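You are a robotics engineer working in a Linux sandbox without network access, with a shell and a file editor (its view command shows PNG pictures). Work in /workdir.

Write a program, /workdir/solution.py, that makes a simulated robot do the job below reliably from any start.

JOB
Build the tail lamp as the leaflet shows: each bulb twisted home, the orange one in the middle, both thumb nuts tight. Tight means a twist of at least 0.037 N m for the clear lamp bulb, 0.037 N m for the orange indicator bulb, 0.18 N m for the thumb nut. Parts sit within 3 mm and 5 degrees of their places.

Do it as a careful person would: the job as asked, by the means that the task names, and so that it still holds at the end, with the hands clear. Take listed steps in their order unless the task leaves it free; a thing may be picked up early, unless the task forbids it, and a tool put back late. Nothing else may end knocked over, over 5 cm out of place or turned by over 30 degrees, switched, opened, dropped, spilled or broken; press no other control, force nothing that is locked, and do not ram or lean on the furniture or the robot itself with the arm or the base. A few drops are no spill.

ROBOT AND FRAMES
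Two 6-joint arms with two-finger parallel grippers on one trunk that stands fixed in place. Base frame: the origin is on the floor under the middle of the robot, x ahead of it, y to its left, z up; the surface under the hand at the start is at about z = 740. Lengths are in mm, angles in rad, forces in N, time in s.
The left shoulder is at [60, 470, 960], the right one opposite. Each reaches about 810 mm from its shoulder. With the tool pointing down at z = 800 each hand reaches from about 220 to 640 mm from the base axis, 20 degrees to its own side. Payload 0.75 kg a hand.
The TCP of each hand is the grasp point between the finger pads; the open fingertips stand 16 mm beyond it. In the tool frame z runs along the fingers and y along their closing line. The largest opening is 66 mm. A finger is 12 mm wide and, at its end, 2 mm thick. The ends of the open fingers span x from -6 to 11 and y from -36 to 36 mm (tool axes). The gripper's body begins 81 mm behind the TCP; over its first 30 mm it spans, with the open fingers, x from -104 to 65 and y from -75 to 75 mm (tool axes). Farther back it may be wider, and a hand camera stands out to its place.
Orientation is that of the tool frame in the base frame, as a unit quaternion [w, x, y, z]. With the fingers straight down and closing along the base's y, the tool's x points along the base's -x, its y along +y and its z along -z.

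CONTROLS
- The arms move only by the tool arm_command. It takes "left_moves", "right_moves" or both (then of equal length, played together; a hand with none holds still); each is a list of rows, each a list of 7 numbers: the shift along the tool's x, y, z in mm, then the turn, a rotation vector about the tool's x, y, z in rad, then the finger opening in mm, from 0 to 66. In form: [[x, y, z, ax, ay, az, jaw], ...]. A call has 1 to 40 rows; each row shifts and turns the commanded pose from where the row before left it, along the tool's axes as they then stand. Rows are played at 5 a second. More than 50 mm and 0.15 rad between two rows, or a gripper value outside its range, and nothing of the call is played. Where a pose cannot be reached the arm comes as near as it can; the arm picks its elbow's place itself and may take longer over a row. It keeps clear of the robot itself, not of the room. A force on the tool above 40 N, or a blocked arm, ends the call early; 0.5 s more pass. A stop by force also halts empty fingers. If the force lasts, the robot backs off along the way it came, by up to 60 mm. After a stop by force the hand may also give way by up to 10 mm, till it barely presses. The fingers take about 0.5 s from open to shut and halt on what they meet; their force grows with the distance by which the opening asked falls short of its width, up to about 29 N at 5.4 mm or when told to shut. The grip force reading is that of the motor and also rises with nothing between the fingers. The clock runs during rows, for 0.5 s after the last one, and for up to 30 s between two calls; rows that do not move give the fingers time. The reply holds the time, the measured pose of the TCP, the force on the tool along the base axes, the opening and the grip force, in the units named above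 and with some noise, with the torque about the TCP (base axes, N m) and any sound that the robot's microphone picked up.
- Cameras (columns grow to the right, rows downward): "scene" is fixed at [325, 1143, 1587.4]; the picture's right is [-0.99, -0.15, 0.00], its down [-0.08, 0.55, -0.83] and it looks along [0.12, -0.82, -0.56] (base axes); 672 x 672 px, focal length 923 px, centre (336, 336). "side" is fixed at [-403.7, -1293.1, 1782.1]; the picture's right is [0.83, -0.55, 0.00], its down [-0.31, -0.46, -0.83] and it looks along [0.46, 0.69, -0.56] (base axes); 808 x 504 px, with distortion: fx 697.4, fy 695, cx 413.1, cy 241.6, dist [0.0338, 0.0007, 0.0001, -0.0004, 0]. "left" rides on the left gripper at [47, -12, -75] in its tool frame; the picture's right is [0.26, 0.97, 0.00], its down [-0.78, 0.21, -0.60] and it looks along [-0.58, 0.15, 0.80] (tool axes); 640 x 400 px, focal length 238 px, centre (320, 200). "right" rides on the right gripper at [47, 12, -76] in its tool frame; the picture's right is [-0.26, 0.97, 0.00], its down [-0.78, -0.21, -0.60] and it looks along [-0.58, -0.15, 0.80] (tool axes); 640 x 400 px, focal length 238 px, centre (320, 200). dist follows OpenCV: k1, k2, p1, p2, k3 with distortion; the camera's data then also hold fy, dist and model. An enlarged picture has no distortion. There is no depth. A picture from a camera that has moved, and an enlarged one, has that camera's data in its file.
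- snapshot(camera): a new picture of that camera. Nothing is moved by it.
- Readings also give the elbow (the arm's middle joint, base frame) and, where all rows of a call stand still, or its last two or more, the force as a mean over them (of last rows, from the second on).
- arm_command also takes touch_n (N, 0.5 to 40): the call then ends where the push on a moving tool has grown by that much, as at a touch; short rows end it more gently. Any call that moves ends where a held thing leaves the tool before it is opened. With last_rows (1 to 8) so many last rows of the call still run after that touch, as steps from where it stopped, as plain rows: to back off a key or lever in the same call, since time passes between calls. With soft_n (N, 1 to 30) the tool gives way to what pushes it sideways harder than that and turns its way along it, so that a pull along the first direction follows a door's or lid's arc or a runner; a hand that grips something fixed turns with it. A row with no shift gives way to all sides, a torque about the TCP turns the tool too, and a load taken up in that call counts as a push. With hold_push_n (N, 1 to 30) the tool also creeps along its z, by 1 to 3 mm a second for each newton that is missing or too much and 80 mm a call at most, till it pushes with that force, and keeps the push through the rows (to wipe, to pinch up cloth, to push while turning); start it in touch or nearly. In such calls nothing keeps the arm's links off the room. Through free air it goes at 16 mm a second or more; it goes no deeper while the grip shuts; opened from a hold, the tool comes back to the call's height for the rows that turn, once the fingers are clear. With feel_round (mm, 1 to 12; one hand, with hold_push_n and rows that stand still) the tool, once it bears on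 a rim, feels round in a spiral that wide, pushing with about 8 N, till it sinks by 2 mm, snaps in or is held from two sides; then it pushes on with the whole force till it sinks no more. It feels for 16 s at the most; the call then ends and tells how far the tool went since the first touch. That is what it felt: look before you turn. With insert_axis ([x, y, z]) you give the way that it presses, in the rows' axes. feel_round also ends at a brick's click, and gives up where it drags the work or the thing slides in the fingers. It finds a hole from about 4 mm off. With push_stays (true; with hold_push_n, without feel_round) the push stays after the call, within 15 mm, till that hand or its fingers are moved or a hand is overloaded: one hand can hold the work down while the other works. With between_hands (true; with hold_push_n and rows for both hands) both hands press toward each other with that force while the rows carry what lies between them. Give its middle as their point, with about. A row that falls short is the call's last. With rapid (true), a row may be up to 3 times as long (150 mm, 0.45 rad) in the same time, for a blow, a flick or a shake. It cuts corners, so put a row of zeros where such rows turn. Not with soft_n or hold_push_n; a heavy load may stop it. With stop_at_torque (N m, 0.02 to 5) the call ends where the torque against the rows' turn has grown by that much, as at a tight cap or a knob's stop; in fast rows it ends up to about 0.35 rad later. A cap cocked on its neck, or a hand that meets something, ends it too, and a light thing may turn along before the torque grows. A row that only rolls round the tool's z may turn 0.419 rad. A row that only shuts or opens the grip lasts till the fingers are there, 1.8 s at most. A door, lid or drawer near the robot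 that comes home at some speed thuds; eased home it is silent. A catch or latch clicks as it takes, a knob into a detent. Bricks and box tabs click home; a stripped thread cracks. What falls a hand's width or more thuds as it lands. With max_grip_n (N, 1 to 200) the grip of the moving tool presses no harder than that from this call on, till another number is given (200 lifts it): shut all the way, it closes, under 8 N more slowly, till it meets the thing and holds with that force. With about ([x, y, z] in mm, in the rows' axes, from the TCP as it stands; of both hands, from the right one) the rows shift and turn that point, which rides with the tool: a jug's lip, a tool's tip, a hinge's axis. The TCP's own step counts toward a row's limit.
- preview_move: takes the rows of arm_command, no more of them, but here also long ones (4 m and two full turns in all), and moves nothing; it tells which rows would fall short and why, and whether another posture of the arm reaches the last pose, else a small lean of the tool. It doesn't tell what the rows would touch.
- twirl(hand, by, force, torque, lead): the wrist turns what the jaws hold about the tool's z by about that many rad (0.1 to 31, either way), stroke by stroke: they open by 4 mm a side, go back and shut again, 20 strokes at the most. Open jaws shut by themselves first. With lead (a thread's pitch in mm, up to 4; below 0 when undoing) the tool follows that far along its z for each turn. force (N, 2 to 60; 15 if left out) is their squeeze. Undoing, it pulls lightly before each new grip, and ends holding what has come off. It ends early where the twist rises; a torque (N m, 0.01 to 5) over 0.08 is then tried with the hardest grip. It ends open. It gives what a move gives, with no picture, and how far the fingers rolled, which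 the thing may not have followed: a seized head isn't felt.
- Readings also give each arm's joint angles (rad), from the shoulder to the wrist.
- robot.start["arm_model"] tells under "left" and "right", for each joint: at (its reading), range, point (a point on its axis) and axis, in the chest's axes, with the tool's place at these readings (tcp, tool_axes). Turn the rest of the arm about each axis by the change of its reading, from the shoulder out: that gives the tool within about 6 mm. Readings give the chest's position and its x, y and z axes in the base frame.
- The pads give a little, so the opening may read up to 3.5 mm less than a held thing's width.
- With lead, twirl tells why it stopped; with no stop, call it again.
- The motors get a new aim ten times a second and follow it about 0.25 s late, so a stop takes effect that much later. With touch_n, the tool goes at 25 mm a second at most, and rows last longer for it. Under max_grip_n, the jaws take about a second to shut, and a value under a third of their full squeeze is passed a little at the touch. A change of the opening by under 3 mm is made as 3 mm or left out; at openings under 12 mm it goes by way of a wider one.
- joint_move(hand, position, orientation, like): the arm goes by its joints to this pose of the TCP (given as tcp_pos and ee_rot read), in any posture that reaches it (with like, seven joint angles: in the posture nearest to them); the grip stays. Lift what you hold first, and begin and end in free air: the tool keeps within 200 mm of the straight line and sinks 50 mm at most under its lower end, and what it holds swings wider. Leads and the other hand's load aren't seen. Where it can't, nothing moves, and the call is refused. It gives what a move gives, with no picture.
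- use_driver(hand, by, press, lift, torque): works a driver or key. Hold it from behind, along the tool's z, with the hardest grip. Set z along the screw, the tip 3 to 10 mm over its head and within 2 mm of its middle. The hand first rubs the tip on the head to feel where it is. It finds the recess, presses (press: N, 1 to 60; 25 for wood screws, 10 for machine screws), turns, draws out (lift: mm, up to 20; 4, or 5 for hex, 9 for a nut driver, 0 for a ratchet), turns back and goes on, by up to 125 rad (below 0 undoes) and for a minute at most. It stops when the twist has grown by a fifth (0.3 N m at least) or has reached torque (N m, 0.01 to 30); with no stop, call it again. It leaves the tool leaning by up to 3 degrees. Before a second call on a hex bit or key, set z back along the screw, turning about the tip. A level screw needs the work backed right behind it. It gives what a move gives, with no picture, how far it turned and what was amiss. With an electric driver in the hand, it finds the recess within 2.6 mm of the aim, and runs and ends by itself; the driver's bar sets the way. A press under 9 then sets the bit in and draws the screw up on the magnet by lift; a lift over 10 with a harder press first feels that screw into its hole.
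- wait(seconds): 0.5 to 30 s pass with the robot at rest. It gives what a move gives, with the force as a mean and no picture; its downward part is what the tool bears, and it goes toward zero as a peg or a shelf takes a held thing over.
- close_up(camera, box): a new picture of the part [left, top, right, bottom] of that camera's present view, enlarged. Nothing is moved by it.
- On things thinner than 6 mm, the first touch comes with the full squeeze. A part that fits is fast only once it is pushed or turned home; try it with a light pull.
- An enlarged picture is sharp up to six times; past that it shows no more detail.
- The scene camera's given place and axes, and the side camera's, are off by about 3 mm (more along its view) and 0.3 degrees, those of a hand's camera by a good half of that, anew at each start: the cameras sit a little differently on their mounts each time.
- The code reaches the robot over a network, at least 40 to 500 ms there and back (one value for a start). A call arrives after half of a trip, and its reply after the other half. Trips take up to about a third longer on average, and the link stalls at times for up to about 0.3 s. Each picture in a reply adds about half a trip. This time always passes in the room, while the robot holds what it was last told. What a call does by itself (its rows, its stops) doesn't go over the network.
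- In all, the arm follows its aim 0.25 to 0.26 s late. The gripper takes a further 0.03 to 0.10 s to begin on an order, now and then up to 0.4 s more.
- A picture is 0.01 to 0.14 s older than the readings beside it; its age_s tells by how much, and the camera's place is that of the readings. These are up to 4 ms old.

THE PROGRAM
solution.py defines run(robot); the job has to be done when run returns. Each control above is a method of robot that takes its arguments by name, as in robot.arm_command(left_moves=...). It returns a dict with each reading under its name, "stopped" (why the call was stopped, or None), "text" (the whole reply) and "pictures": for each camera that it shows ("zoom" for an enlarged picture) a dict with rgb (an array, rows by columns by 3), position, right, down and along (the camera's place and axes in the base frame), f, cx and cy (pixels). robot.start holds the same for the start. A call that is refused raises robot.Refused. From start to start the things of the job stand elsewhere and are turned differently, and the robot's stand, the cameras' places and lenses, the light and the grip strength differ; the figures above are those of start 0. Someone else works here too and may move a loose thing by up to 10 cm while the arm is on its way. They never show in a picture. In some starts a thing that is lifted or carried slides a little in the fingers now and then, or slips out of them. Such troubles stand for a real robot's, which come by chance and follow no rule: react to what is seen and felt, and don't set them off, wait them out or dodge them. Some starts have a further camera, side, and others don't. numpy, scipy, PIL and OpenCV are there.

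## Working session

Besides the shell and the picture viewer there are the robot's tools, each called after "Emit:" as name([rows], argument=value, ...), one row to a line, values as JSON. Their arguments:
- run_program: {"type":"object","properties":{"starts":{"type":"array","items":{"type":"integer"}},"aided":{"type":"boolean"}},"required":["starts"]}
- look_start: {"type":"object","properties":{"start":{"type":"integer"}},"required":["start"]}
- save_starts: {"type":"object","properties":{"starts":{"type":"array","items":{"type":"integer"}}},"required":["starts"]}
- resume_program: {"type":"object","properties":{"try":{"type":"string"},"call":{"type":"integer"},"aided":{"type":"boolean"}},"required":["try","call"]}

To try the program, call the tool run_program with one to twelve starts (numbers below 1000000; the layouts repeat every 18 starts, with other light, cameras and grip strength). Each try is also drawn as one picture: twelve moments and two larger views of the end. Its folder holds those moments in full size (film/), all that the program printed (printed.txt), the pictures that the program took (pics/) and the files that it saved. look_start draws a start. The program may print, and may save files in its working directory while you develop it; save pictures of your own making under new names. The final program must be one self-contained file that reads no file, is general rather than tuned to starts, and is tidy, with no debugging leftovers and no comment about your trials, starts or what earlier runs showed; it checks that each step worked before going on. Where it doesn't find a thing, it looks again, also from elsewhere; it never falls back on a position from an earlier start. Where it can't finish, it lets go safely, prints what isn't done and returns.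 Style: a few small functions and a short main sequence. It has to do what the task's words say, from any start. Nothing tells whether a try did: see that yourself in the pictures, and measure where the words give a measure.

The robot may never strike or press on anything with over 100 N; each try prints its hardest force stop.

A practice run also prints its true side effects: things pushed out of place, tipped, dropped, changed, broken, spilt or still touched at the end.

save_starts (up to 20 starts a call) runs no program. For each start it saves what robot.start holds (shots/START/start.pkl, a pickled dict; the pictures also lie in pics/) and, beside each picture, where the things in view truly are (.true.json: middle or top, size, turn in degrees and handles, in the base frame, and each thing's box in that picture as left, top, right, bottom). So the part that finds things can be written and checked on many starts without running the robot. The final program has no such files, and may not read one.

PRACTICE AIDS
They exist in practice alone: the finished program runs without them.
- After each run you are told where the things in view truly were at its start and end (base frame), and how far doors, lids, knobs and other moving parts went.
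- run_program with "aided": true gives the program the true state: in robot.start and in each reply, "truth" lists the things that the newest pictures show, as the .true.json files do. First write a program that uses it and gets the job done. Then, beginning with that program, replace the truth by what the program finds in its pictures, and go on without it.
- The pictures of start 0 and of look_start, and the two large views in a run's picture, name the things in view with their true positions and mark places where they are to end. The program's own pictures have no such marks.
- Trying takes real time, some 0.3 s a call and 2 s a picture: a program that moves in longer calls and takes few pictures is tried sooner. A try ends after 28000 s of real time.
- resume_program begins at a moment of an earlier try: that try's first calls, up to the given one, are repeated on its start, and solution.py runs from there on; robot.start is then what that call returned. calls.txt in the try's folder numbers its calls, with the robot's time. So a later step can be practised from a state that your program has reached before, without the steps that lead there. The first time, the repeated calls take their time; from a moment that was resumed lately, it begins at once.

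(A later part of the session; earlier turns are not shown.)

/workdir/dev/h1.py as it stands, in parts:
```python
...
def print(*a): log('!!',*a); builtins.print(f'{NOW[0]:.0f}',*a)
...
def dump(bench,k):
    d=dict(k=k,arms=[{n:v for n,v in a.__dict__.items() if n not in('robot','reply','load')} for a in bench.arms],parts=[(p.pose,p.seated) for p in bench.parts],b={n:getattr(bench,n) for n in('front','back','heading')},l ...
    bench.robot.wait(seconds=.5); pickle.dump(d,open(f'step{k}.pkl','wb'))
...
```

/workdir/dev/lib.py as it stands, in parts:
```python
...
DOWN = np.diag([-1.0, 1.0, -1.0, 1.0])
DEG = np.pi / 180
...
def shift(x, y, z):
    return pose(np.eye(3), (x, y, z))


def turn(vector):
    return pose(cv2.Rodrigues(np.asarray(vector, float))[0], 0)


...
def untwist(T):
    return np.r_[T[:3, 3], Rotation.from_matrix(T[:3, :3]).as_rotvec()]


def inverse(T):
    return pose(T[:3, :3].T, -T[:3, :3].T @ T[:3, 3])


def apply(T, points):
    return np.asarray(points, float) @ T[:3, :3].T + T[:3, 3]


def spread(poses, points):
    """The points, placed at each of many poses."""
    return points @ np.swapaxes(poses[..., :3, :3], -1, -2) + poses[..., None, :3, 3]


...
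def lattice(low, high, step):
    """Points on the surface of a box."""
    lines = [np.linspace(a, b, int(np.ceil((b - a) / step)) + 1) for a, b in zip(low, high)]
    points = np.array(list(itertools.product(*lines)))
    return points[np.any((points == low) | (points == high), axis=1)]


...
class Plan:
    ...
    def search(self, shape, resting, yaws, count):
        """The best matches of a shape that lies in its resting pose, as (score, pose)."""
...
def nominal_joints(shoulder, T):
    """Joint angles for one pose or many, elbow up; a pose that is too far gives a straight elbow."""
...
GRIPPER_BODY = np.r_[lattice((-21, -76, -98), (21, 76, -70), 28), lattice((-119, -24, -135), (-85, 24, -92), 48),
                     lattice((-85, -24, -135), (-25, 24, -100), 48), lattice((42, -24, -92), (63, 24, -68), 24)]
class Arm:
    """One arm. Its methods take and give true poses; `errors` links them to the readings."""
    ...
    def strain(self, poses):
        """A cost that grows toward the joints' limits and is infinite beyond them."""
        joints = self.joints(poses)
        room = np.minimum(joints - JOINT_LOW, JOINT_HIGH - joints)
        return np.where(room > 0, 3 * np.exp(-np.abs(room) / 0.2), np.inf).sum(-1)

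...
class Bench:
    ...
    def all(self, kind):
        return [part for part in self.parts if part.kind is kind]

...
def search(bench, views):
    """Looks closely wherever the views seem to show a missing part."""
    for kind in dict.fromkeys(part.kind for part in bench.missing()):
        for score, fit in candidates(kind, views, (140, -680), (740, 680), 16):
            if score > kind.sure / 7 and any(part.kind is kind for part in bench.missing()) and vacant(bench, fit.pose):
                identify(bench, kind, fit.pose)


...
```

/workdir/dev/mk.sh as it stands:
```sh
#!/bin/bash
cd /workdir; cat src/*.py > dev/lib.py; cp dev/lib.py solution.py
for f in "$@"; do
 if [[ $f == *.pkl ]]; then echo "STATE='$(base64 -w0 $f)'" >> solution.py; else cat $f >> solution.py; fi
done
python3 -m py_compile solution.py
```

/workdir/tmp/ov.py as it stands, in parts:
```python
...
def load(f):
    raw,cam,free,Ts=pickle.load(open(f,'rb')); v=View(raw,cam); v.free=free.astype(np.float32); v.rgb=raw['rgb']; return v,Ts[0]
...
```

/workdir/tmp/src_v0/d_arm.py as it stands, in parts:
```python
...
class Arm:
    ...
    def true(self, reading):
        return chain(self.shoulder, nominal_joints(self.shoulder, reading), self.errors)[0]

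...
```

```bash
cd /workdir && python3 tmp/fv.py 3 330 040_16:38 040_16:39 040_16:35 040_16:36 040_7:32; awk '$1>=439 && $1<=966' runs/040_start16/log.txt | cut -c1-220 | grep -v -E 'cand|glide|settle'
```

```text
   439 == 2 tighten clear bulb (call 169)
   466   grip left 7.2 19.3
   466   range right [ 1.   0.8  1.4 -0.   0.9 -2.7] 5.4 lean 0.0
   473   tighten clear bulb q0.61 n57 at [333.8 -82.4 779. ] d [-0.  -1.5 -2.  -0.2 -0.1  0.1] true [327. -85. 771.] y153 t0 #19
   580    stroke 7 10 17 9 -1 | 8(w24.5 g27.0) 3 9 9 9 9 10 4 10 6 8 9 9 4 4 4 8 7 8 7 12 7 10 8 10 8 7 14 10 2 5 5 7 5 7 7 13 7 6 9 8 9 7 -5 [-1.4 -1.7 -6.2]
   580 !! tighten, clear bulb: the clear bulb turns without getting tight
   622   grip left 7.2 22.6
   622   range right [ 1.   0.8  1.4 -0.   0.9 -0.8] 3.5 lean 0.0
   629   tighten clear bulb q0.71 n66 at [334.2 -84.1 779.7] d [-1.5 -0.8 -0.4  0.   0.  -0.1] true [328. -86. 771.] y-154 t0 #21
   704    stroke 3 7 8 8 -16 | 13(w24.5 g27.4) 13 14 13 11 10 8 13 12 12 9 8 9 7 13 13 8 8 8 19 4 5 12 18 8 16 12 7 -7 [-2.9 -3.4 -7.5]
   704 !! tighten, clear bulb: the clear bulb turns without getting tight
   748   grip left 7.2 22.3
   748   range right [ 1.   0.8  1.4 -0.   0.9 -0.8] 3.5 lean 0.0
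   756   tighten clear bulb q0.68 n64 at [335.3 -83.3 780.4] d [-0.9 -0.2  0.3 -0.   0.   0.1] true [329. -85. 771.] y5 t0 #23
   828    stroke 18 4 7 8 -10 | 14(w24.5 g27.1) 16 14 11 14 15 13 14 8 11 9 11 9 10 12 8 9 9 14 10 8 13 8 13 7 9 8 8 -8 [-0.5 -1.6 -4.9]
   828 !! tighten, clear bulb: the clear bulb turns without getting tight
   870   grip left 7.2 22.3
   870   range right [ 1.   0.8  1.4 -0.   0.9 -0.8] 3.5 lean 0.0
   877   tighten clear bulb q0.65 n61 at [335.1 -83.4 779.6] d [-1.1 -0.3 -0.4 -0.   0.  -0.6] true [329. -85. 771.] y165 t0 #25
   931    stroke 18 -1 15 7 -9 | 8(w24.5 g26.4) 14 12 7 13 5 0 7 11 12 9 13 10 14 10 44 -12 [ 1.2 -2.2  0.5]
   944    stroke | 49(w24.5 g27.1) -15 [0.5 0.  0.1]
   964   confirm housing q0.95 n563 at [303.1 -22.1 739.9] d [ 0.2  0.7 -0.2 -0.  -0.1 -0.1] true [301. -32. 763.] y117 t0 #26
   964   confirm clear bulb q0.77 n151 at [333.5 -82.6 779.4] d [ 0.2 -0.1 -0.4  0.1  0.7 -0.1] true [328. -85. 770.] y56 t0 #27
   966 == 3 insert_bulb orange bulb (call 419)
```

View /workdir/tmp/a.png

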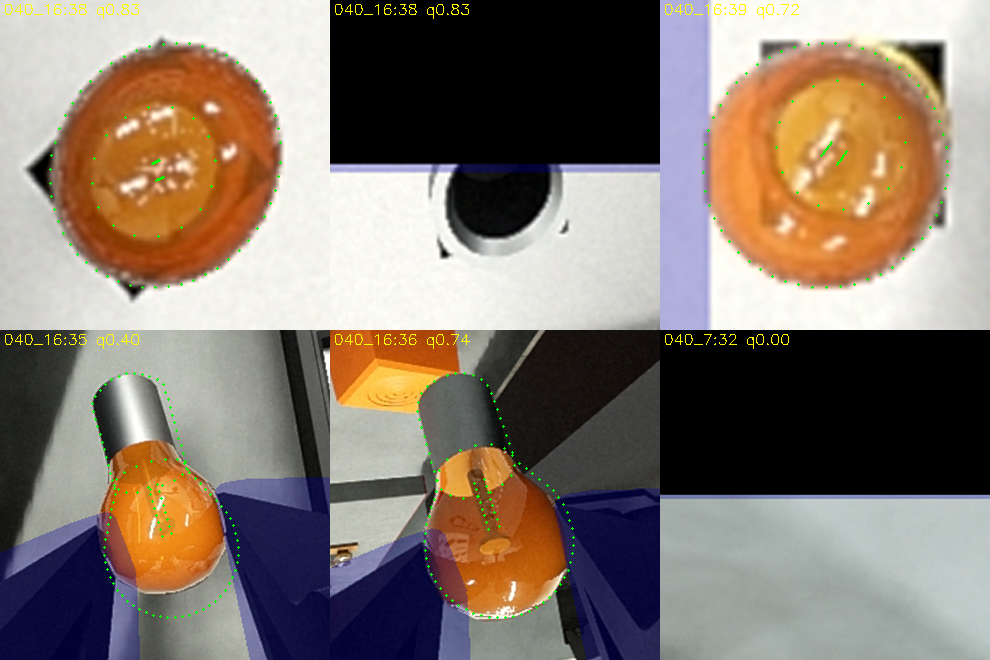

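```bash
cd /workdir && for s in 1 3 12; do echo "--- $s"; awk '/== 12 /{p=1} p' runs/040_start$s/log.txt | grep -E 'stroke|tighten nut|confirm nut|range' | cut -c1-200 | sed 's/ d \[[^]]*\]//' ; done
```

```text
--- 1
  1321 == 12 tighten nut (call 642)
  1354   range left [-0.5  0.9  1.3  0.   1.  -2.7] 5.4 lean 0.0
  1359   tighten nut q0.88 n77 at [475.7 216.9 777.5] true [476. 220. 786.] y-8 t0 #76
  1434    stroke 9 13 10 10 -9 | 12(w26.7 g24.5) 9 11 13 12 19 18 17 20 15 12 24 11 11 12 18 17 7 13 11 21 13 -13 [-1.3  0.4 -0.3]
  1484    stroke | 15(w26.1 g23.9) 21 23 19 13 13 11 11 15 17 16 20 20 11 11 9 12 20 13 22 15 16 -8 [-0.1  0.4 -0.3]
  1536    stroke | 17(w27.0 g24.1) 8 17 20 10 9 9 10 12 18 15 8 15 16 10 21 21 15 16 15 11 10 -13 [ 0.2 -0.7  0. ]
  1586    stroke | 22(w26.7 g23.7) 11 10 9 19 23 8 11 19 18 17 17 19 8 7 7 15 11 15 19 14 13 -8 [ 0.9  0.  -0.1]
  1637    stroke | 18(w25.8 g24.3) 22 19 22 16 12 21 13 12 13 9 14 11 5 6 10 10 16 13 17 12 14 -6 [ 0.1 -0.8 -0.2]
  1689    stroke | 19(w26.1 g23.3) 21 21 16 13 10 10 15 12 13 14 10 17 18 10 7 18 19 21 13 15 5 -7 [-0.  -0.  -0.4]
  1740    stroke | 10(w26.7 g23.7) 21 20 16 20 9 14 13 17 13 17 14 9 13 9 6 8 12 20 22 15 9 -12 [-0.  -0.  -0.2]
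  1760    stroke | 13(w25.8 g24.0) 23 18 20 15 24 21 38 -17 [ 0.9  2.9 -0.1]
  1769    stroke | 40(w26.1 g24.1) -8 [-1.3 -2.8  0.4]
  1788   confirm nut q0.91 n151 at [476.4 217.6 770.2] true [477. 220. 779.] y-20 t0 #78
  1863   confirm nut q0.97 n160 at [507.8 -51.6 777.7] true [510. -48. 786.] y-20 t0 #85
  1865 == 14 tighten nut (call 925)
  1886   range right [ 0.7  1.3  0.4  0.   1.3 -2.3] 1.4 lean 6.0
  1892   tighten nut q0.88 n72 at [507.7 -50.2 776.2] true [510. -48. 786.] y-20 t0 #86
  1936    stroke 12 9 16 9 -15 | 12(w27.0 g23.5) 17 12 13 17 15 -10 [-0.3 -1.5 -7. ]
  1955    stroke | 14(w26.1 g24.6) 15 15 18 16 16 -10 [ 1.8 -3.5  0.5]
  1986    stroke | 15(w26.1 g23.9) 16 19 16 18 17 -12 [ 0.8 -0.6  2.3]
  2005    stroke | 17(w25.8 g23.9) 19 17 17 13 18 -9 [-0.5 -0.2 -6.6]
  2026    stroke | 13(w26.1 g23.7) 13 17 18 16 22 -14 [-1.2  1.8  2.4]
  2061    stroke | 13(w26.1 g24.3) 16 18 18 14 15 -11 [1.  1.  4.6]
  2078    stroke | 12(w26.1 g23.5) 16 16 18 11 12 -10 [-2.3 -0.7 -3.2]
  2098    stroke | 14(w26.1 g24.0) 17 22 16 18 15 -17 [ 4.8 -2.   4. ]
  2117    stroke | 13(w26.1 g23.9) 18 14 16 13 18 -13 [-0.4  0.7 -0.1]
  2133    stroke | 15(w26.1 g24.0) 17 14 12 19 16 -11 [0.5 0.8 0.2]
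  2159    stroke | 16(w26.1 g23.9) 11 14 13 11 12 -14 [ 0.1 -2.8 -3.9]
  2181    stroke | 15(w26.1 g24.2) 14 16 12 14 18 -9 [-3.  -0.7 -5.5]
  2200    stroke | 16(w26.1 g24.7) 13 15 16 12 18 -18 [ 6.3 -3.8  4.9]
  2240    stroke | 14(w26.1 g24.2) 14 17 13 20 15 -9 [-0.1 -0.7 -1.2]
  2258    stroke | 12(w26.1 g23.8) 13 18 11 18 16 -11 [2.8 1.1 2.5]
  2286    stroke | 20(w26.4 g24.3) 15 16 15 15 17 -16 [-2.5  0.3 -3.1]
  2330    stroke | 15(w26.4 g23.8) 15 17 17 15 16 -9 [ 0.8 -0.2  2.3]
  2353    stroke | 13(w26.1 g23.5) 12 15 18 16 15 -9 [ 0.7 -2.3 -6.9]
  2384    stroke | 14(w26.1 g23.8) 16 14 19 12 18 -12 [-0.5 -1.7 -1.5]
  2401    stroke | 13(w26.4 g24.0) 13 12 19 18 16 -14 [1.  0.9 0.9]
  2434    stroke | 19(w26.1 g23.8) 18 18 17 16 16 -13 [ 1.1 -0.   2.8]
  2452    stroke | 17(w26.4 g24.0) 15 11 17 15 20 -10 [-3.   0.7 -1.5]
  2478    stroke | 14(w26.4 g23.8) 11 15 18 14 18 -14 [-0.2 -1.  -1.4]
  2500    stroke | 14(w26.4 g23.9) 17 16 15 15 14 -12 [-0.4 -0.1 -2.1]
  2527    stroke | 14(w26.4 g23.9) 17 12 10 10 15 -11 [ 0.6 -1.9  0.5]
  2545    stroke | 11(w26.1 g23.8) 16 16 16 15 17 -10 [ 1.7 -0.5 -2.1]
  2575    stroke | 13(w26.4 g24.1) 16 14 16 17 16 -11 [-2.8 -0.9 -3.2]
  2597    stroke | 14(w26.4 g24.0) 17 16 12 13 12 -12 [ 2.2 -0.2  0.3]
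  2616    stroke | 15(w26.4 g23.8) 19 16 18 17 18 -16 [-0.4  2.2  3.6]
  2636    stroke | 16(w26.4 g24.0) 16 18 16 18 18 -14 [ 0.6 -2.9 -5. ]
  2655    stroke | 15(w26.4 g24.3) 20 17 18 17 13 -14 [-3.7 -0.4 -1. ]
  2676    stroke | 23(w26.4 g24.0) 30 36 21 51 -12 [1.4 0.9 1.2]
  2697    stroke | 17(w25.2 g24.3) 32 30 [-8.5 10.5 -1.6]
  2730   range right [ 0.8  1.3  0.4  0.   1.3 -2.3] 1.4 lean 6.0
  2736   tighten nut q0.91 n66 at [505.1 -46.5 770.1] true [507. -44. 779.] y-104 t0 #88
  2771    stroke 10 9 9 12 -9 | 37(w27.3 g23.6) -15 [-0.3  0.2  1. ]
  2781    stroke | 31(w27.3 g23.9) 19 40 -14 [-1.1  1.3  2.2]
  2799    stroke | 17(w26.4 g23.9) 16 24 45 -8 [ 1.3 -0.8  1.3]
  2813    stroke | 33(w27.3 g24.3) 14 [-9.2  7.  -3.2]
  2848   range right [ 0.8  1.3  0.4  0.   1.3 -2.4] 1.6 lean 5.0
  2854   tighten nut q0.88 n78 at [498.1 -46.3 770. ] true [501. -44. 779.] y-106 t0 #90
  2896    stroke 12 12 8 19 -12 | 36(w26.7 g24.1) 33 26 28 51 -11 [-1.3  0.5 -3.8]
  2912    stroke | 30(w26.1 g24.0) 18 11 [-7.5  9.4 -4. ]
  2946   range right [ 0.8  1.3  0.4  0.   1.3 -2.4] 1.6 lean 5.0
  2952   tighten nut q0.86 n68 at [491.9 -44.9 770. ] true [495. -42. 779.] y-108 t0 #92
  2982    stroke 13 11 1 11 -11 | 38(w26.4 g24.3) -13 [ 0.6 -0.6 -0.6]
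  3003    stroke | 34(w26.1 g23.6) 27 29 10 [-11.2  11.3  -0.2]
  3038   range right [ 0.8  1.3  0.4  0.   1.3 -2.4] 1.6 lean 5.0
  3044   tighten nut q0.88 n68 at [490.2 -43.1 769.7] true [493. -41. 779.] y-109 t0 #94
  3090    stroke 12 15 7 9 -12 | 35(w26.4 g24.0) 33 19 26 47 -11 [-0.2  2.8 -1.3]
  3112    stroke | 27(w26.1 g23.9) 9 21 [-9.5 11.2 -0.1]
  3148   range right [ 0.8  1.3  0.4  0.   1.4 -2.6] 2.1 lean 3.0
  3154   tighten nut q0.89 n75 at [485.3 -41.5 769.9] true [488. -39. 779.] y-111 t0 #96
  3193    stroke 12 16 14 10 -11 | 14(w26.4 g24.1) 22 21 28 [-7.9  8.  -4.4]
--- 3
  2189 == 12 tighten nut (call 1054)
  2212   range left [-0.8  0.4  2.2 -0.   0.6 -2.7] 5.4 lean 0.0
  2218   tighten nut q0.84 n75 at [247.5 266.2 775.7] true [244. 265. 786.] y62 t0 #105
  2284    stroke 17 15 16 9 -11 | 11(w26.3 g22.9) 7 22 12 15 8 10 16 12 12 16 14 10 3 12 8 11 13 15 18 18 10 -9 [-3.1  1.2 -1.9]
  2334    stroke | 21(w27.0 g22.5) 20 16 19 19 8 24 25 9 8 6 22 11 15 12 11 22 9 8 6 11 9 -14 [ 2.4 -0.8  0.7]
  2383    stroke | 21(w26.3 g22.8) 10 21 19 20 22 21 8 23 20 12 13 8 6 8 25 23 19 14 16 16 3 -14 [-2.5 -0.2 -0.3]
  2432    stroke | 23(w25.9 g23.3) 19 19 22 23 20 23 23 20 15 11 12 22 25 25 21 7 17 6 8 24 22 -5 [ 0.3 -1.2 -0.1]
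  2479    stroke | 12(w27.0 g22.5) 18 24 7 11 7 21 20 22 19 8 10 11 16 10 3 13 15 11 13 8 20 -6 [-0.5  0.9  0.2]
  2525    stroke | 16(w26.6 g22.9) 17 23 17 14 7 8 19 20 12 19 17 18 21 22 22 20 20 10 7 19 21 -11 [ 0.2 -1.8 -0.1]
  2576    stroke | 12(w26.3 g22.7) 16 25 24 24 9 12 9 18 11 10 10 17 6 8 9 20 17 24 24 25 21 -5 [-1.2 -2.7 -0.4]
  2605    stroke | 11(w25.9 g22.8) 18 24 21 17 8 7 12 18 17 18 42 -17 [ 0.1 -0.2 -0.2]
  2614    stroke | 37(w25.9 g23.0) 10 29 16 [ 2.4  9.  -2.2]
  2655   range left [-0.8  0.4  2.2 -0.   0.6 -2.7] 5.4 lean 0.0
  2662   tighten nut q0.89 n78 at [254.  271.5 769.9] true [252. 270. 779.] y-13 t0 #107
  2694    stroke 18 20 17 11 -7 | 17(w26.3 g23.2) 24 7 34 [ 1.7 10.4 -1.8]
  2733   range left [-0.8  0.4  2.2 -0.   0.6 -2.7] 5.4 lean 0.0
  2739   tighten nut q0.90 n79 at [263.  275.1 769.6] true [260. 273. 779.] y-16 t0 #109
  2773    stroke 10 17 19 17 -14 | 21(w26.6 g23.2) 26 36 26 20 20 [ 1.7  3.  -2.1]
  2814   range left [-0.7  0.4  2.1 -0.   0.6 -2.7] 5.4 lean 0.0
  2820   tighten nut q0.85 n75 at [278.4 276.9 769.5] true [276. 275. 779.] y-22 t0 #111
  2848    stroke -9 5 18 16 -5 | 36(w26.6 g22.8) -4 [-0.   1.3 -0.1]
  2856    stroke | 39(w27.0 g23.4) -17 [ 0.1 -0.7 -0.2]
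  2876   confirm nut q0.94 n155 at [277.9 277.5 770.1] true [276. 275. 779.] y-23 t0 #113
  3033   confirm nut q0.94 n156 at [260.1   5.2 777. ] true [255.   3. 786.] y120 t0 #126
  3035 == 14 tighten nut (call 1510)
  3047   range right [ 1.2  0.9  1.1  0.   1.1 -2.7] 5.4 lean 0.0
  3055   tighten nut q0.92 n81 at [259.8   5.8 777.4] true [255.   3. 786.] y120 t0 #127
  3126    stroke 16 11 12 16 -19 | 10(w26.3 g22.8) 19 19 18 16 21 23 17 12 17 17 13 18 9 12 14 24 20 19 24 20 18 -15 [ 0.  -0.6  2.3]
  3174    stroke | 22(w26.3 g22.8) 13 16 17 19 11 22 21 17 7 20 19 20 17 18 18 19 17 21 10 10 13 -13 [-1.8  0.6 -2.8]
  3230    stroke | 10(w27.0 g22.9) 17 19 20 19 19 24 16 13 23 15 22 12 16 17 10 19 21 18 13 21 10 -7 [-0.9 -2.6 -4.1]
  3279    stroke | 18(w27.0 g23.1) 12 14 17 11 14 16 13 13 15 13 18 12 16 18 15 17 20 9 19 15 13 -10 [1.4 1.2 1.3]
  3329    stroke | 14(w26.3 g22.8) 21 19 14 16 13 14 17 11 13 15 14 15 13 12 12 12 16 15 16 14 11 -14 [ 0.6 -0.7  0.6]
  3378    stroke | 17(w26.6 g23.4) 19 10 11 12 18 7 17 21 20 21 18 14 16 17 12 13 14 12 11 13 14 -18 [-2.  -1.2 -1. ]
  3429    stroke | 15(w27.0 g22.7) 14 10 12 23 12 11 9 13 13 10 12 13 20 10 9 12 13 20 20 22 21 -18 [ 0.9 -0.6 -1.2]
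  3456    stroke | 19(w26.6 g23.0) 20 14 21 11 11 15 46 -7 [-2.5  0.1 -1. ]
  3466    stroke | 38(w26.3 g23.1) 40 -17 [-0.1 -1.6 -0.1]
  3484   confirm nut q0.96 n160 at [260.3   4.6 770. ] true [256.   3. 779.] y113 t0 #129
--- 12
  1461 == 12 tighten nut (call 669)
  1486   range right [ 0.8  1.2  0.7 -0.   1.3 -2.7] 5.4 lean 0.0
  1493   tighten nut q0.91 n80 at [467.  -61.3 777.5] true [469. -66. 786.] y-134 t0 #79
  1607    stroke 6 12 19 13 -13 | 15(w25.9 g29.0) 12 13 19 16 13 17 16 14 12 16 16 16 17 16 13 15 12 11 15 9 10 -15 [-1.5 -2.4 -1.3]
  1664    stroke | 14(w26.9 g28.5) 12 13 15 14 11 14 16 15 11 10 14 20 14 16 16 14 9 15 20 18 10 -9 [ 2.2 -0.6  6.4]
  1726    stroke | 12(w27.0 g28.8) 8 14 17 16 14 15 15 17 15 13 12 13 7 13 10 16 17 15 18 18 17 -13 [-1.1 -0.7  3.2]
  1785    stroke | 14(w25.9 g28.8) 17 17 16 13 18 15 18 18 18 14 9 16 17 16 4 13 13 14 13 18 14 -13 [ 2.  -0.3 -5.1]
  1843    stroke | 16(w26.0 g28.8) 16 18 13 19 16 15 14 13 16 12 14 14 13 12 10 17 16 11 18 16 15 -11 [-0.5  1.3  4. ]
  1902    stroke | 14(w27.0 g28.7) 17 15 16 11 17 16 16 15 12 17 12 16 14 13 13 17 12 11 15 16 12 -13 [ 2.8 -2.4 -4.8]
  1938    stroke | 18(w24.6 g28.6) 19 20 15 11 20 17 13 11 11 20 12 [ 0.2 -0.  -0. ]
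  1975   range right [ 0.8  1.3  0.4 -0.   1.4 -2.7] 5.4 lean 0.0
  1982   tighten nut q0.81 n71 at [483.4 -51.1 770.6] true [485. -56. 780.] y85 t0 #81
  2060    stroke 12 8 9 9 -12 | 13(w26.0 g29.2) 12 15 17 9 19 12 13 13 15 17 17 16 17 14 20 30 45 -13 [-1.8  1.6 -1. ]
  2075    stroke | 10(w26.3 g29.1) 24 [-7.7  9.4 -0.7]
  2112   range right [ 0.8  1.2  0.6 -0.   1.3 -2.7] 5.4 lean 0.0
  2119   tighten nut q0.79 n70 at [469.6 -59.  770.1] true [471. -64. 779.] y-150 t0 #83
  2166    stroke 12 9 16 14 -10 | 27(w27.0 g29.0) 24 37 42 -10 [ 3.7 -0.5  0.8]
  2188    stroke | 36(w26.7 g29.0) 27 13 48 -8 [0.9 0.2 3.4]
  2200    stroke | 35(w26.0 g28.6) 15 12 [-9.2  9.  -1.8]
  2233   range right [ 0.8  1.2  0.7 -0.   1.2 -2.7] 5.4 lean 0.0
  2240   tighten nut q0.79 n69 at [459.5 -62.3 770.3] true [461. -67. 779.] y-163 t0 #85
  2275    stroke 10 14 14 16 -14 | 43(w26.0 g29.1) -13 [-0.8 -2.  -0.3]
  2283    stroke | 49(w26.0 g29.3) -15 [0.3 0.5 0.6]
  2302   confirm nut q0.93 n154 at [458.3 -62.9 770.4] true [460. -68. 779.] y-164 t0 #87
```

```bash
cd /workdir && cat > dev/x20.py <<'EOF'

import pickle
def run(robot):
    arm=Arm(robot,'right'); rng=np.random.default_rng(0); out=[]; n=0
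    while len(out)<500:
        lean=rng.uniform(15,85)*DEG; az=rng.uniform(-1.6,1.6); roll=rng.uniform(-np.pi,np.pi)
        T=shift(rng.uniform(200,400),rng.uniform(-330,60),790)@turn(Z*az)@turn(-Y*lean)@DOWN@turn(Z*roll)
        hs=np.arange(150,-1,-5); P=np.array([shift(0,0,h)@T for h in hs])
        if not np.isfinite(arm.strain(P)).all(): continue
        pts=apply(T,np.r_[GRIPPER_BODY,[[0,0,-200]]])
        if not np.any((pts[:,0]<215)&(pts[:,2]<900)): continue
        rows=[];A=arm.reading
        for B in P: rows.append([*map(float,untwist(inverse(A)@B)),30.]);A=B
        try: r=robot.preview_move(right_moves=rows)
        except robot.Refused as e: print('ref',e); n+=1; assert n<10; continue
        if len(out)<6: print(r['text'][:700]); print(list(r))
        out.append((T,r['text']))
    pickle.dump(dict(out=out,shoulder=arm.shoulder),open('prev.pkl','wb'))
EOF
dev/mk.sh dev/x20.py
```

```text
(no output)
```

Emit:
run_program(starts=[7], aided=true)

```text
start 7: the program ran to its end; ended at 30 s after 500 calls; force stops 0; side effects: none; picture: runs/041_start7/film.png
truly, at the start (base frame, mm): lamp housing middle [317.0, -62.0, 763.0], turned 76.0 degrees; red lens middle [241.0, 305.0, 762.0], turned 71.0 degrees; orange lens middle [271.0, 207.0, 762.0], turned 20.0 degrees; clear lens middle [473.0, 317.0, 762.0], turned -11.0 degrees; lamp bezel middle [479.0, -130.0, 744.0], turned -94.0 degrees; clear lamp bulb middle [585.0, -114.0, 751.0], turned 39.0 degrees; orange indicator bulb middle [275.0, -263.0, 751.0], turned 42.0 degrees; clear lamp bulb middle [268.0, -521.0, 751.0], turned -93.0 degrees; thumb nut middle [236.0, -392.0, 748.0], turned 141.0 degrees; thumb nut middle [240.0, -335.0, 748.0], turned -50.0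 degrees; bulb block middle [350.0, -340.0, 748.0], turned -90.0 degrees; leaflet middle [752.0, -32.0, 873.0], turned -100.0 degrees
truly, at the end (base frame, mm): lamp housing middle [317.0, -62.0, 763.0], turned 76.0 degrees; red lens middle [241.0, 305.0, 762.0], turned 71.0 degrees; orange lens middle [271.0, 207.0, 762.0], turned 20.0 degrees; clear lens middle [473.0, 317.0, 762.0], turned -11.0 degrees; lamp bezel middle [479.0, -130.0, 744.0], turned -94.0 degrees; clear lamp bulb middle [585.0, -114.0, 751.0], turned 39.0 degrees; orange indicator bulb middle [275.0, -263.0, 751.0], turned 42.0 degrees; clear lamp bulb middle [268.0, -521.0, 751.0], turned -93.0 degrees; thumb nut middle [236.0, -392.0, 748.0], turned 141.0 degrees; thumb nut middle [240.0, -335.0, 748.0], turned -50.0 degrees; bulb block middle [350.0, -340.0, 748.0], turned -90.0 degrees; leaflet middle [752.0, -32.0, 873.0], turned -100.0 degrees
right hand would fall short: row 16, 17, 18, 19, 20, 21, 22, 23, 24, 25, 26, 27, 28, 29, 30, 31 (row 16: the arm would meet the robot's body; short by 8.0 mm and 0.0 rad; no clear posture reaches the last pose from here)
['stopped', 'text', 'right hand would fall short', 'truth', 'pictures']
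right hand would fall short: row 1, 2, 3, 4, 5, 6, 7, 8, 9, 10, 11, 12, 13, 14, 15, 16, 17, 18, 19, 20, 21, 22, 23, 24, 25, 26, 27, 28, 29, 30, 31 (row 1: joint 6 at its end (1 is at the shoulder); short by 97.0 mm and 0.541 rad; no clear posture reaches the last pose from here; it does with the tool turned by [-0.087, 0.244, -0.035] rad about the base axes)
['stopped', 'text', 'right hand would fall short', 'truth', 'pictures']
every row is in reach
['stopped', 'text', 'every row is in reach', 'truth', 'pictures']
right hand would fall short: row 13, 14, 15, 16, 17, 18, 19, 20, 21, 22, 23, 24, 25, 26, 27, 28, 29, 30, 31 (row 13: the arm would meet the robot's body; short by 4.0 mm and 0.0 rad; no clear posture reaches the last pose from here)
['stopped', 'text', 'right hand would fall short', 'truth', 'pictures']
every row is in reach
['stopped', 'text', 'every row is in reach', 'truth', 'pictures']
right hand would fall short: row 15, 16, 17, 18, 19, 20, 21, 22, 23, 24, 25, 26, 27, 28, 29, 30, 31 (row 15: the arm would meet the robot's body; short by 7.0 mm and 0.0 rad; no clear posture reaches the last pose from here; it does with the tool turned by [-0.279, 0.087, -0.436] rad about the base axes)
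['stopped', 'text', 'right hand would fall short', 'truth', 'pictures']
```

```bash
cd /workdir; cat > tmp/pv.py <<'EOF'
import sys,pickle,re; sys.path.insert(0,'dev'); from lib import *
np.set_printoptions(precision=1,suppress=True,linewidth=200)
d=pickle.load(open('runs/041_start7/prev.pkl','rb')); sh=d['shoulder']
from collections import Counter
D=[];C=Counter()
for T,t in d['out']:
    m=re.search(r'\(row (\d+): ([^;]*); short by ([\d.]+)',t)
    if not m: D.append((T,-1)); C['ok']+=1; continue
    C[m[2],int(m[1])==1]+=1
    if int(m[1])>1 and 'body' in m[2]: D.append((T,150-5*(int(m[1])-1)+float(m[3])))
print(C)
Ts=np.array([T for T,h in D]); H=np.array([h for T,h in D])
if __name__=='__main__':
  rows=[]
  for T,h in D:
    if h<0: continue
    T=shift(0,0,h)@T
    def dist(p): return np.hypot(np.maximum(p[...,0]-175,0),np.maximum(p[...,2]-833,0))
    rows.append([np.degrees(np.arccos(-T[2,2])),h,dist(apply(T,GRIPPER_BODY)).min(),*[dist(apply(T,[0,0,-z])) for z in (80,120,160,200)],*apply(T,[0,0,-200])[[0,2]],*GRIPPER_BODY[dist(apply(T,GRIPPER_BODY)).argmin()]])
  R=np.array(rows); R=R[np.argsort(R[:,2])]; print(R[::6].round())
EOF
python3 tmp/pv.py
```

```text
Counter({("the arm would meet the robot's body", False): 193, ('joint 6 at its end (1 is at the shoulder)', True): 139, 'ok': 137, ('the arm would meet the other arm', True): 24, ('joint 4 at its end (1 is at the shoulder)', True): 3, ("the arm can't take that pose from this posture", True): 2, ('joint 5 at its end (1 is at the shoulder)', True): 1, ("the arm would meet the robot's body", True): 1})
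[[  60.   83.    0.   80.  101.  121.  141.   76.  974. -119.  -24.  -92.]
 [  29.    6.    0.   42.   68.  103.  138.  144.  971.   63.  -24.  -68.]
 [  40.   46.    0.   73.  101.  130.  159.  202.  990. -119.   24.  -92.]
 [  41.   38.    0.   56.   86.  116.  146.  110.  979. -119.  -24.  -92.]
 [  79.  116.    0.   88.   96.  103.  111.   61.  944. -119.   24. -135.]
 [  61.   10.    0.   48.   36.   44.   63.  160.  896.   63.  -24.  -92.]
 [  72.  113.    0.   94.  107.  119.  131.   96.  964. -119.   24. -135.]
 [  70.   82.    0.   72.   79.   93.  106.   90.  939. -119.   24.  -92.]
 [  46.   51.    0.   63.   91.  118.  146.   99.  979. -119.  -24.  -92.]
 [  33.   21.    0.   68.   84.  113.  146.  165.  979.  -21.   76.  -70.]
 [  73.   83.    0.   63.   74.   86.   97.   47.  930.   63.    0.  -68.]
 [  81.   95.    0.   72.   71.   77.   83.  103.  916.    0.   76.  -98.]
 [  61.   75.    0.   71.   91.  111.  130.   56.  963.   21.   76.  -70.]
 [  31.    4.    0.   64.   75.  101.  133.  180.  966.   21.  -76.  -70.]
 [  48.   50.    0.   68.   87.  114.  141.  122.  974. -119.   24.  -92.]
 [  43.   21.    0.  106.  106.  116.  134.  226.  957. -119.  -24.  -92.]
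 [  74.   74.    0.   68.   64.   74.   85.  125.  918.  -21.   76.  -98.]
 [  42.   33.    0.   59.   80.  109.  139.  131.  972.   21.   76.  -70.]
 [  64.   46.    1.   75.   81.   90.  102.  220.  925.  -21.  -76.  -70.]
 [  44.   34.    2.  115.  110.  119.  137.  203.  968. -119.   24.  -92.]
 [  29.   19.    4.   46.   81.  116.  152.  122.  985.   63.  -24.  -68.]
 [  46.   57.    5.   71.   97.  124.  152.  108.  985.   21.   76.  -70.]
 [  44.   48.    7.   63.   91.  120.  149.  115.  982.   63.   24.  -68.]
 [  32.   32.   11.   59.   90.  124.  158.  127.  991.   63.  -24.  -68.]
 [  17.    6.   14.   67.   90.  121.  156.  202.  987.   21.   76.  -70.]
 [  20.   21.   17.   68.   96.  130.  166.  183.  999.   21.  -76.  -70.]
 [  22.   21.   20.   57.   89.  126.  163.  154.  996.  -21.   76.  -70.]
 [  26.   35.   22.   64.  100.  136.  172.  140. 1005. -119.  -24.  -92.]
 [  41.   66.   25.   84.  114.  144.  175.   74. 1008.  -21.   76.  -70.]
 [  76.   27.   30.   92.   61.   36.   33.  171.  866.   21.   76.  -98.]
 [  19.   33.   38.   76.  108.  143.  180.  190. 1012.  -21.   76.  -70.]
 [  84.   58.   53.   92.   57.   33.   35.  147.  868.  -25.   24. -135.]
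 [  73.    8.   74.  118.   82.   48.   27.  185.  858.   21.  -76.  -98.]]
```

```bash
cd /workdir && cat > tmp/pv2.py <<'EOF'
import sys; sys.path.insert(0,'tmp'); from pv import *
W=lattice((-30,-30,-225),(30,30,-150),30)
B=np.r_[GRIPPER_BODY,W]
def sd(p,x0=175,z0=833):
    a,b=p[...,0]-x0,p[...,2]-z0
    return np.hypot(np.maximum(a,0),np.maximum(b,0))+np.minimum(np.maximum(a,b),0)
S=[];O=[]
for T,h in D:
    T=shift(0,0,max(h,0))@T; s=sd(apply(T,B))
    (S if h>=0 else O).append(s.min())
    if h>=0 and s.min()>14: print(round(s.min()),B[s.argmin()],apply(T,B[s.argmin()]),'tcp',T[:3,3],'q',nominal_joints(sh,T))
print(np.percentile(S,[0,5,25,50,75,90,95,100])); print(np.percentile(O,[0,5,25,50,75,90,95,100]))
EOF
python3 tmp/pv2.py
```

```text
Counter({("the arm would meet the robot's body", False): 193, ('joint 6 at its end (1 is at the shoulder)', True): 139, 'ok': 137, ('the arm would meet the other arm', True): 24, ('joint 4 at its end (1 is at the shoulder)', True): 3, ("the arm can't take that pose from this posture", True): 2, ('joint 5 at its end (1 is at the shoulder)', True): 1, ("the arm would meet the robot's body", True): 1})
19 [ 21.  76. -70.] [167.2 -64.6 852.1] tcp [238.1   6.6 820. ] q [ 1.3  0.7  1.5 -0.4  0.6 -0.5]
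32 [-21.  76. -70.] [ 113.1 -214.3  865.5] tcp [ 202.7 -160.8  851. ] q [ 1.5  0.3  2.2 -1.   0.7 -0.2]
20 [-21. -76. -70.] [173.9 -77.1 852.5] tcp [227.1   7.9 820. ] q [ 1.3  0.7  1.6 -0.1  0.5  2.2]
20 [-21.  76. -70.] [158.3 -84.6 852.6] tcp [228.3 -17.6 811. ] q [ 1.4  0.8  1.5 -0.5  0.8 -1.1]
61 [ 21.  76. -70.] [ 104.7 -106.9  893.8] tcp [ 200.7 -128.4  856. ] q [ 1.4  0.4  1.8 -0.5  0.9  0.6]
38 [-21.  76. -70.] [ 139.5 -257.6  871.4] tcp [ 230.1 -281.3  823. ] q [ 1.1  0.3  2.2 -0.4  0.8 -0.3]
22 [-119.  -24.  -92.] [ 98.4  96.6 855.4] tcp [209.5  -3.1 825. ] q [ 1.4  1.   1.  -0.4  1.4 -1. ]
44 [ 21.  76. -70.] [131.6  19.4 877.3] tcp [216.1 -24.6 832. ] q [ 1.4  0.8  1.3 -0.3  1.1  0.7]
17 [ 21.  76. -70.] [ 133.2 -238.8  849.9] tcp [ 237.2 -253.3  840. ] q [ 1.3  0.3  2.3 -1.   0.8  1. ]
43 [ 63.   0. -68.] [ 187.1 -278.6  874.5] tcp [ 216.3 -204.6  827. ] q [ 0.9  0.2  2.2  0.4  0.4 -0.5]
42 [ 63.  24. -68.] [ 150.9 -198.8  875. ] tcp [ 216.5 -141.   836. ] q [ 1.2  0.3  2.1 -0.4  0.4  0.5]
24 [-119.   24.  -92.] [112.3 -57.2 857.4] tcp [ 230. -145.  817.] q [ 1.3  0.6  1.8 -0.4  1.  -0.7]
35 [-21.  76. -70.] [ 111.6 -149.9  867.5] tcp [ 207.7 -110.3  850. ] q [ 1.4  0.4  2.  -0.9  0.6 -0.1]
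23 [ 21.  76. -70.] [ 150.1 -209.6  855.9] tcp [ 228.7 -272.2  824. ] q [ 1.2  0.3  2.3 -0.8  0.7  1.3]
15 [-119.   24.  -92.] [  69.7 -287.   848.3] tcp [ 219.  -272.8  822. ] q [ 1.1  0.1  2.6 -1.4  0.3 -0.5]
55 [-21.  76. -70.] [ 108.  -287.8  887.9] tcp [ 206.3 -289.8  850. ] q [ 1.2  0.1  2.3 -0.6  0.8 -0.3]
29 [-21.  76. -70.] [ 138.1 -152.5  861.5] tcp [ 229.7 -108.8  833. ] q [ 1.3  0.5  1.9 -0.7  0.6 -0.4]
25 [-21.  76. -70.] [ 99.3  38.5 858.4] tcp [204.1  26.9 856. ] q [ 1.5  0.9  1.2 -0.8  1.2  0.2]
17 [ 21. -76. -70.] [ 158.8 -222.   850.1] tcp [ 239.3 -166.1  811. ] q [ 1.1  0.4  2.1 -0.5  0.4  2.3]
42 [ 63.  24. -68.] [ 132.1 -143.6  875.5] tcp [ 210.6 -118.   827. ] q [ 1.3  0.5  1.9 -0.3  0.6  0.9]
17 [ 21.  76. -70.] [ 170.  -112.4  850.4] tcp [ 217.6 -194.7  805. ] q [ 1.2  0.5  1.9 -0.3  0.9  1.2]
53 [ 21.  76. -70.] [143.7 -73.7 886.1] tcp [208.2  -1.1 845. ] q [ 1.3  0.6  1.6 -0.   0.6 -0.8]
21 [ 63. -24. -68.] [ 142.6 -216.   854. ] tcp [ 215.3 -276.6  839. ] q [ 1.3  0.4  2.1 -0.6  1.1  2.7]
15 [ 63.  24. -68.] [ 143.7 -209.4  847.5] tcp [ 227.6 -177.6  814. ] q [ 1.2  0.3  2.2 -1.   0.3  1.4]
29 [ 63. -24. -68.] [108.5  17.2 861.7] tcp [200.8  -6.  851. ] q [ 1.5  0.8  1.4 -0.8  1.1  2.7]
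62 [-119.  -24.  -92.] [ 180.7 -438.9  894.6] tcp [ 205.3 -295.7  849. ] q [ 0.6 -0.   2.5  0.5  0.6  1.8]
16 [ 63. -24. -68.] [162.3 -49.6 848.9] tcp [245.7 -90.2 825. ] q [ 1.4  0.7  1.6 -0.7  1.   2.7]
18 [-21. -76. -70.] [ 158.8 -141.7  851.3] tcp [227.8 -74.7 808. ] q [1.1 0.5 1.9 0.8 0.3 1.7]
21 [-21.  76. -70.] [ 143.4 -104.8  853.9] tcp [ 217.9 -178.1  840. ] q [ 1.2  0.9  1.3 -0.3  1.8 -0.1]
23 [ 21.  76. -70.] [ 128.  -249.4  855.5] tcp [ 219.1 -301.8  847. ] q [ 1.4  0.2  2.5 -1.1  0.8  1.6]
32 [-119.   24.  -92.] [  98.7 -101.8  864.8] tcp [ 226.4 -176.3  828. ] q [ 1.3  0.4  2.  -0.6  0.8 -0.5]
21 [-119.  -24.  -92.] [ 100.  -103.6  854.2] tcp [ 208.3 -192.2  794. ] q [ 1.2  0.6  1.8 -0.2  1.  -1.5]
23 [ 21.  76. -70.] [153.4  21.7 856.4] tcp [228.2 -38.6 813. ] q [ 1.3  0.8  1.3 -0.3  1.2  0.8]
22 [ 63.  24. -68.] [111.7 -96.7 854.8] tcp [ 204.  -116.9  839. ] q [ 1.5  0.7  1.7 -0.7  1.2  1.6]
21 [-119.   24.  -92.] [ 176.6 -444.7  854.4] tcp [ 248.2 -320.5  906. ] q [-0.2  0.2  2.5  1.2  1.3  1.3]
[-22.5 -16.4  -9.1  -2.3   7.3  22.3  33.3  61.9]
[-12.5  -8.1   4.1  15.3  27.5  36.9  40.5  48.4]
```

```bash
cd /workdir && cat > tmp/pv3.py <<'EOF'
import sys; sys.path.insert(0,'tmp'); from pv import *
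from scipy.optimize import least_squares
def sd(p,x0=175,z0=833):
    a,b=p[...,0]-x0,p[...,2]-z0
    return np.hypot(np.maximum(a,0),np.maximum(b,0))+np.minimum(np.maximum(a,b),0)
P=np.array([shift(0,0,max(h,0))@T for T,h in D])
def box(c): return np.array(list(itertools.product(*np.reshape(c,(3,2)))),float)
x0=np.array([[-30,30,-45,45,-60,10],[-21,21,-70,70,-98,-75],[-110,-25,-20,20,-135,-95],[42,63,-24,24,-92,-68],[-25,25,-25,25,-220,-150]],float).ravel()
def dist(x): return np.stack([sd(spread(P,box(c))).min(1) if 0 else sd(spread(P,np.array(list(itertools.product(*[np.linspace(a,b,5) for a,b in c.reshape(3,2)]))))).min(1) for c in x.reshape(-1,6)],1)
def res(x):
    s=dist(x).min(1); return np.r_[np.where(H>=0,s,np.minimum(s,0)),(x-x0)*.05]
r=least_squares(res,x0,loss='soft_l1',f_scale=3,diff_step=1e-2); print(r.x.reshape(-1,6))
d=dist(r.x); s=d.min(1)
print(np.percentile(s[H>=0],[0,5,25,50,75,90,95,100]),np.percentile(s[H<0],[0,5,25]),np.bincount(d.argmin(1)[H>=0]))
for T,a,h in zip(P,s,H):
    if h>=0 and a>9: print(round(a),T[:3,3],T[:3,2],nominal_joints(sh,T))
EOF
python3 tmp/pv3.py; python3 - <<'EOF'
import json,glob
for s in range(18):
    t=json.load(open(glob.glob(f'/workdir/shots/{s}/pics/*scene*.true.json')[0]))
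    t=t if isinstance(t,list) else t.get('things',t)
    k=[k for k in t[0] if k in('centre','middle')][0]
    print(s,' '.join(f"{x['name'].split()[-1]}({x[k][0]:.0f},{x[k][1]:.0f})" for x in t if k in x and (x[k][0]<285 or 'housing' in x['name'])))
EOF
```

```text
Counter({("the arm would meet the robot's body", False): 193, ('joint 6 at its end (1 is at the shoulder)', True): 139, 'ok': 137, ('the arm would meet the other arm', True): 24, ('joint 4 at its end (1 is at the shoulder)', True): 3, ("the arm can't take that pose from this posture", True): 2, ('joint 5 at its end (1 is at the shoulder)', True): 1, ("the arm would meet the robot's body", True): 1})
[[ -16.1   21.5  -54.9   54.8  -53.7  -13.3]
 [ -19.2   13.9  -75.4   73.2 -103.3  -73.1]
 [-107.9  -25.   -19.9   18.9 -117.7 -102.2]
 [  42.    57.7   17.9   -0.1  -87.7  -74.8]
 [ -24.8   29.    22.3   15.2 -212.5 -151.1]]
[-9.8 -5.5 -1.8  0.1  1.4  3.8  4.9 36.4] [-3.7  0.1  9.2] [80 35 42 22 14]
15 [ 200.7 -128.4  856. ] [ 0.4 -0.  -0.9] [ 1.4  0.4  1.8 -0.5  0.9  0.6]
10 [ 206.3 -289.8  850. ] [ 0.4 -0.2 -0.9] [ 1.2  0.1  2.3 -0.6  0.8 -0.3]
23 [ 205.3 -295.7  849. ] [ 0.   0.3 -0.9] [ 0.6 -0.   2.5  0.5  0.6  1.8]
36 [ 248.2 -320.5  906. ] [ 0.   0.9 -0.4] [-0.2  0.2  2.5  1.2  1.3  1.3]
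0 housing(505,3)
1 housing(490,88)
2 housing(400,108) lens(283,342) nut(277,-239)
3 housing(244,135) lens(277,430) bulb(247,-81)
4 housing(418,12) nut(274,-81)
5 housing(353,125) lens(233,83) bulb(204,-74)
6 housing(450,58)
7 housing(317,-62) lens(241,305) lens(271,207) bulb(275,-263) bulb(268,-521) nut(236,-392) nut(240,-335)
8 housing(404,37) lens(273,81) bulb(253,-165) nut(281,-26)
9 housing(407,106) lens(270,300) bulb(274,-92)
10 housing(408,12) lens(271,101) nut(282,-41)
11 housing(458,-41)
12 housing(415,50)
13 housing(365,19) lens(236,176) bulb(252,-68) bulb(223,-365)
14 housing(429,125)
15 housing(359,22) bulb(258,-398) nut(263,-303)
16 housing(301,-32) lens(259,254) bulb(252,-261) nut(240,-541)
17 housing(344,152) lens(263,496) bulb(240,-142) bulb(219,-233) nut(228,23)
```

```bash
cd /workdir
for s in 1 3 7 12; do echo "--- $s"; awk '/== 7 /{exit} 1' runs/040_start$s/log.txt | grep -E 'stroke|tighten .* q0|lower' | cut -c8-200 | sed 's/ d \[[^]]*\]//; s/ q \[.*//' ; done
```

```text
--- 1
  lower [-0.4 -0.4  0.   0.1  0.3 -0.1] Fz 3.1
  tighten clear bulb q0.65 n62 at [480.8 143.1 779.5] true [481. 147. 771.] y93 t0 #19
   stroke 15 15 10 14 -12 | 17(w24.6 g24.3) 16 15 18 13 18 13 18 11 13 15 18 46 -12 [-0.3 -3.1  0.2]
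   stroke | 49(w24.3 g23.4) -16 [-1.7  0.1 -0.1]
  lower [ 1.1 -0.3  0.3 -0.  -0.3 -0.1] Fz 2.6
  tighten orange bulb q0.62 n59 at [494.4  78.6 779. ] true [495.  81. 771.] y-131 t0 #29
   stroke 11 12 14 7 -12 | 7(w24.6 g24.0) 9 9 16 17 14 14 13 7 11 16 12 10 16 28 -13 [-1.  -3.6  0.2]
   stroke | 32(w24.0 g24.1) -16 [-1.1  0.5 -1.7]
  lower [ 1.1  0.   0.8  0.1 -0.5  0.1] Fz 5.5
  tighten clear bulb q0.72 n61 at [502.5  13.5 782.2] true [505.  17. 771.] y174 t0 #39
   stroke 12 13 10 11 -15 | 13(w25.2 g23.9) 13 12 9 14 -12 [ 0.2  0.1 -1.9]
   stroke | 13(w25.2 g24.1) 12 12 17 17 -9 [ 0.4 -0.2 -3.7]
   stroke | 39(w25.2 g24.4) -17 [-1.8  0.1  0.2]
   stroke | 32(w25.2 g24.3) -13 [-1.6 -0.9 -1.2]
--- 3
  lower [ 0.2  0.6  0.5  0.5 -0.1 -0. ] Fz 2.6
  lower [-1.5 -0.3  0.2  0.3  0.3 -0. ] Fz -0.4
  tighten clear bulb q0.69 n64 at [242.6 196.2 782.6] true [240. 194. 771.] y42 t0 #46
   stroke 8 11 15 11 -16 | 18(w24.4 g23.1) 11 8 14 11 14 20 12 9 10 11 10 9 6 12 46 -5 [-0.8 -1.3  0.4]
   stroke | 31(w24.4 g22.9) -16 [-0.9 -0.2 -0.2]
  lower [ 1.6  0.4  0.4  0.2 -0.3  0.1] Fz 4.1
  tighten orange bulb q0.64 n65 at [250.6 128.7 779.4] true [246. 126. 771.] y-94 t0 #56
   stroke 8 12 16 16 -16 | 10(w24.4 g23.2) 15 15 14 14 20 17 19 18 -8 16 17 17 15 19 20 4 15 17 -12 [-0.6  2.6 -3.8]
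   stroke | 6(w24.4 g23.0) 15 19 13 20 17 7 9 10 20 17 23 32 -8 [ 1.1 -2.   1.4]
  tighten orange bulb q0.65 n61 at [250.8 129.9 779.4] true [247. 128. 770.] y41 t0 #58
   stroke 17 12 17 16 -18 | 38(w24.4 g23.2) -17 [-2.4 -1.8 -0.4]
   stroke | 41(w24.4 g23.3) -7 [ 0.1 -1.3 -0.1]
  lower [ 1.4 -0.2 -0.1  0.1 -0.  -0.3] Fz 5.8
  tighten clear bulb q0.69 n59 at [256.9  65.2 780.2] true [253.  62. 771.] y0 t0 #68
   stroke 14 17 10 11 -11 | 11(w24.4 g23.2) 15 12 13 14 11 19 13 16 12 14 16 20 16 16 10 14 11 13 15 13 13 11 12 13 13 14 13 12 12 10 9 11 17 17 10 18 16 19 17 10 13 13 -17 [-1.5 -3.8 -5.3]
  tighten clear bulb q0.65 n56 at [258.1  66.1 781.1] true [254.  63. 771.] y54 t0 #70
   stroke 17 13 16 20 -14 | 14(w24.4 g23.5) 15 16 15 12 10 18 17 12 14 14 16 47 -9 [ 0.4 -0.7 -0.5]
   stroke | 40(w24.4 g23.2) -12 [ 1.9 -0.8  0.4]
--- 7
  lower [-1.8  1.1 -2.  -0.2  0.4  0.4] Fz 13.4
  tighten clear bulb q0.65 n56 at [ 303.5 -117.6  780.7] true [ 302. -119.  771.] y139 t0 #18
   stroke 6 16 4 4 -5 | 11(w24.5 g22.0) 8 12 13 9 10 12 12 16 13 0 8 12 14 15 13 13 48 -10 [ 0.3 -2.4 -1.4]
   stroke | 37(w24.5 g22.2) -15 [-0.3 -0.8 -1. ]
  lower [ 1.2  0.3  1.4 -0.2 -0.4  0. ] Fz 3.3
  lower [ -0.2  -0.9 -14.   -0.4   0.    0.4] Fz 5.6
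  lower [ 5.3  0.2  2.2  0.5 -0.8 -0.7] Fz 10.3
--- 12
  lower [-0.4  0.3 -0.  -0.2 -0.3  0.3] Fz 2.1
  tighten clear bulb q0.73 n70 at [438.8   2.4 780.9] true [441.  -2. 771.] y149 t0 #18
   stroke 14 10 13 11 -8 | 0(w24.5 g22.3) 12 12 12 14 11 13 13 13 13 12 14 35 -12 [0.7 0.1 3.6]
   stroke | 37(w24.6 g22.1) -16 [-0.7 -0.7 -0.5]
  lower [ 1.4  1.3  0.7  0.2 -0.5 -0.1] Fz 2.9
  lower [ 0.5 -0.5  1.4 -0.3  0.1 -0.2] Fz 3.0
  tighten orange bulb q0.64 n59 at [405.9  63.  780.1] true [409.  58. 771.] y101 t0 #31
   stroke 9 12 11 15 -13 | 19(w24.5 g22.7) 16 18 18 19 17 7 9 16 12 18 12 48 -10 [-0.4 -0.7  0.7]
   stroke | 45(w24.5 g23.5) -14 [ 1.  -1.3  0.1]
  lower [-0.4  0.2  0.1 -0.   0.  -0.2] Fz 3.9
  tighten clear bulb q0.60 n56 at [375.8 124.1 779.1] true [379. 121. 771.] y-103 t0 #41
   stroke 7 9 14 10 -9 | 5(w24.5 g22.1) 11 19 17 16 16 21 17 9 18 13 20 41 -9 [-1.2 -1.1  0.4]
   stroke | 40(w24.6 g22.7) -9 [-2.2  1.3 -0.8]
```

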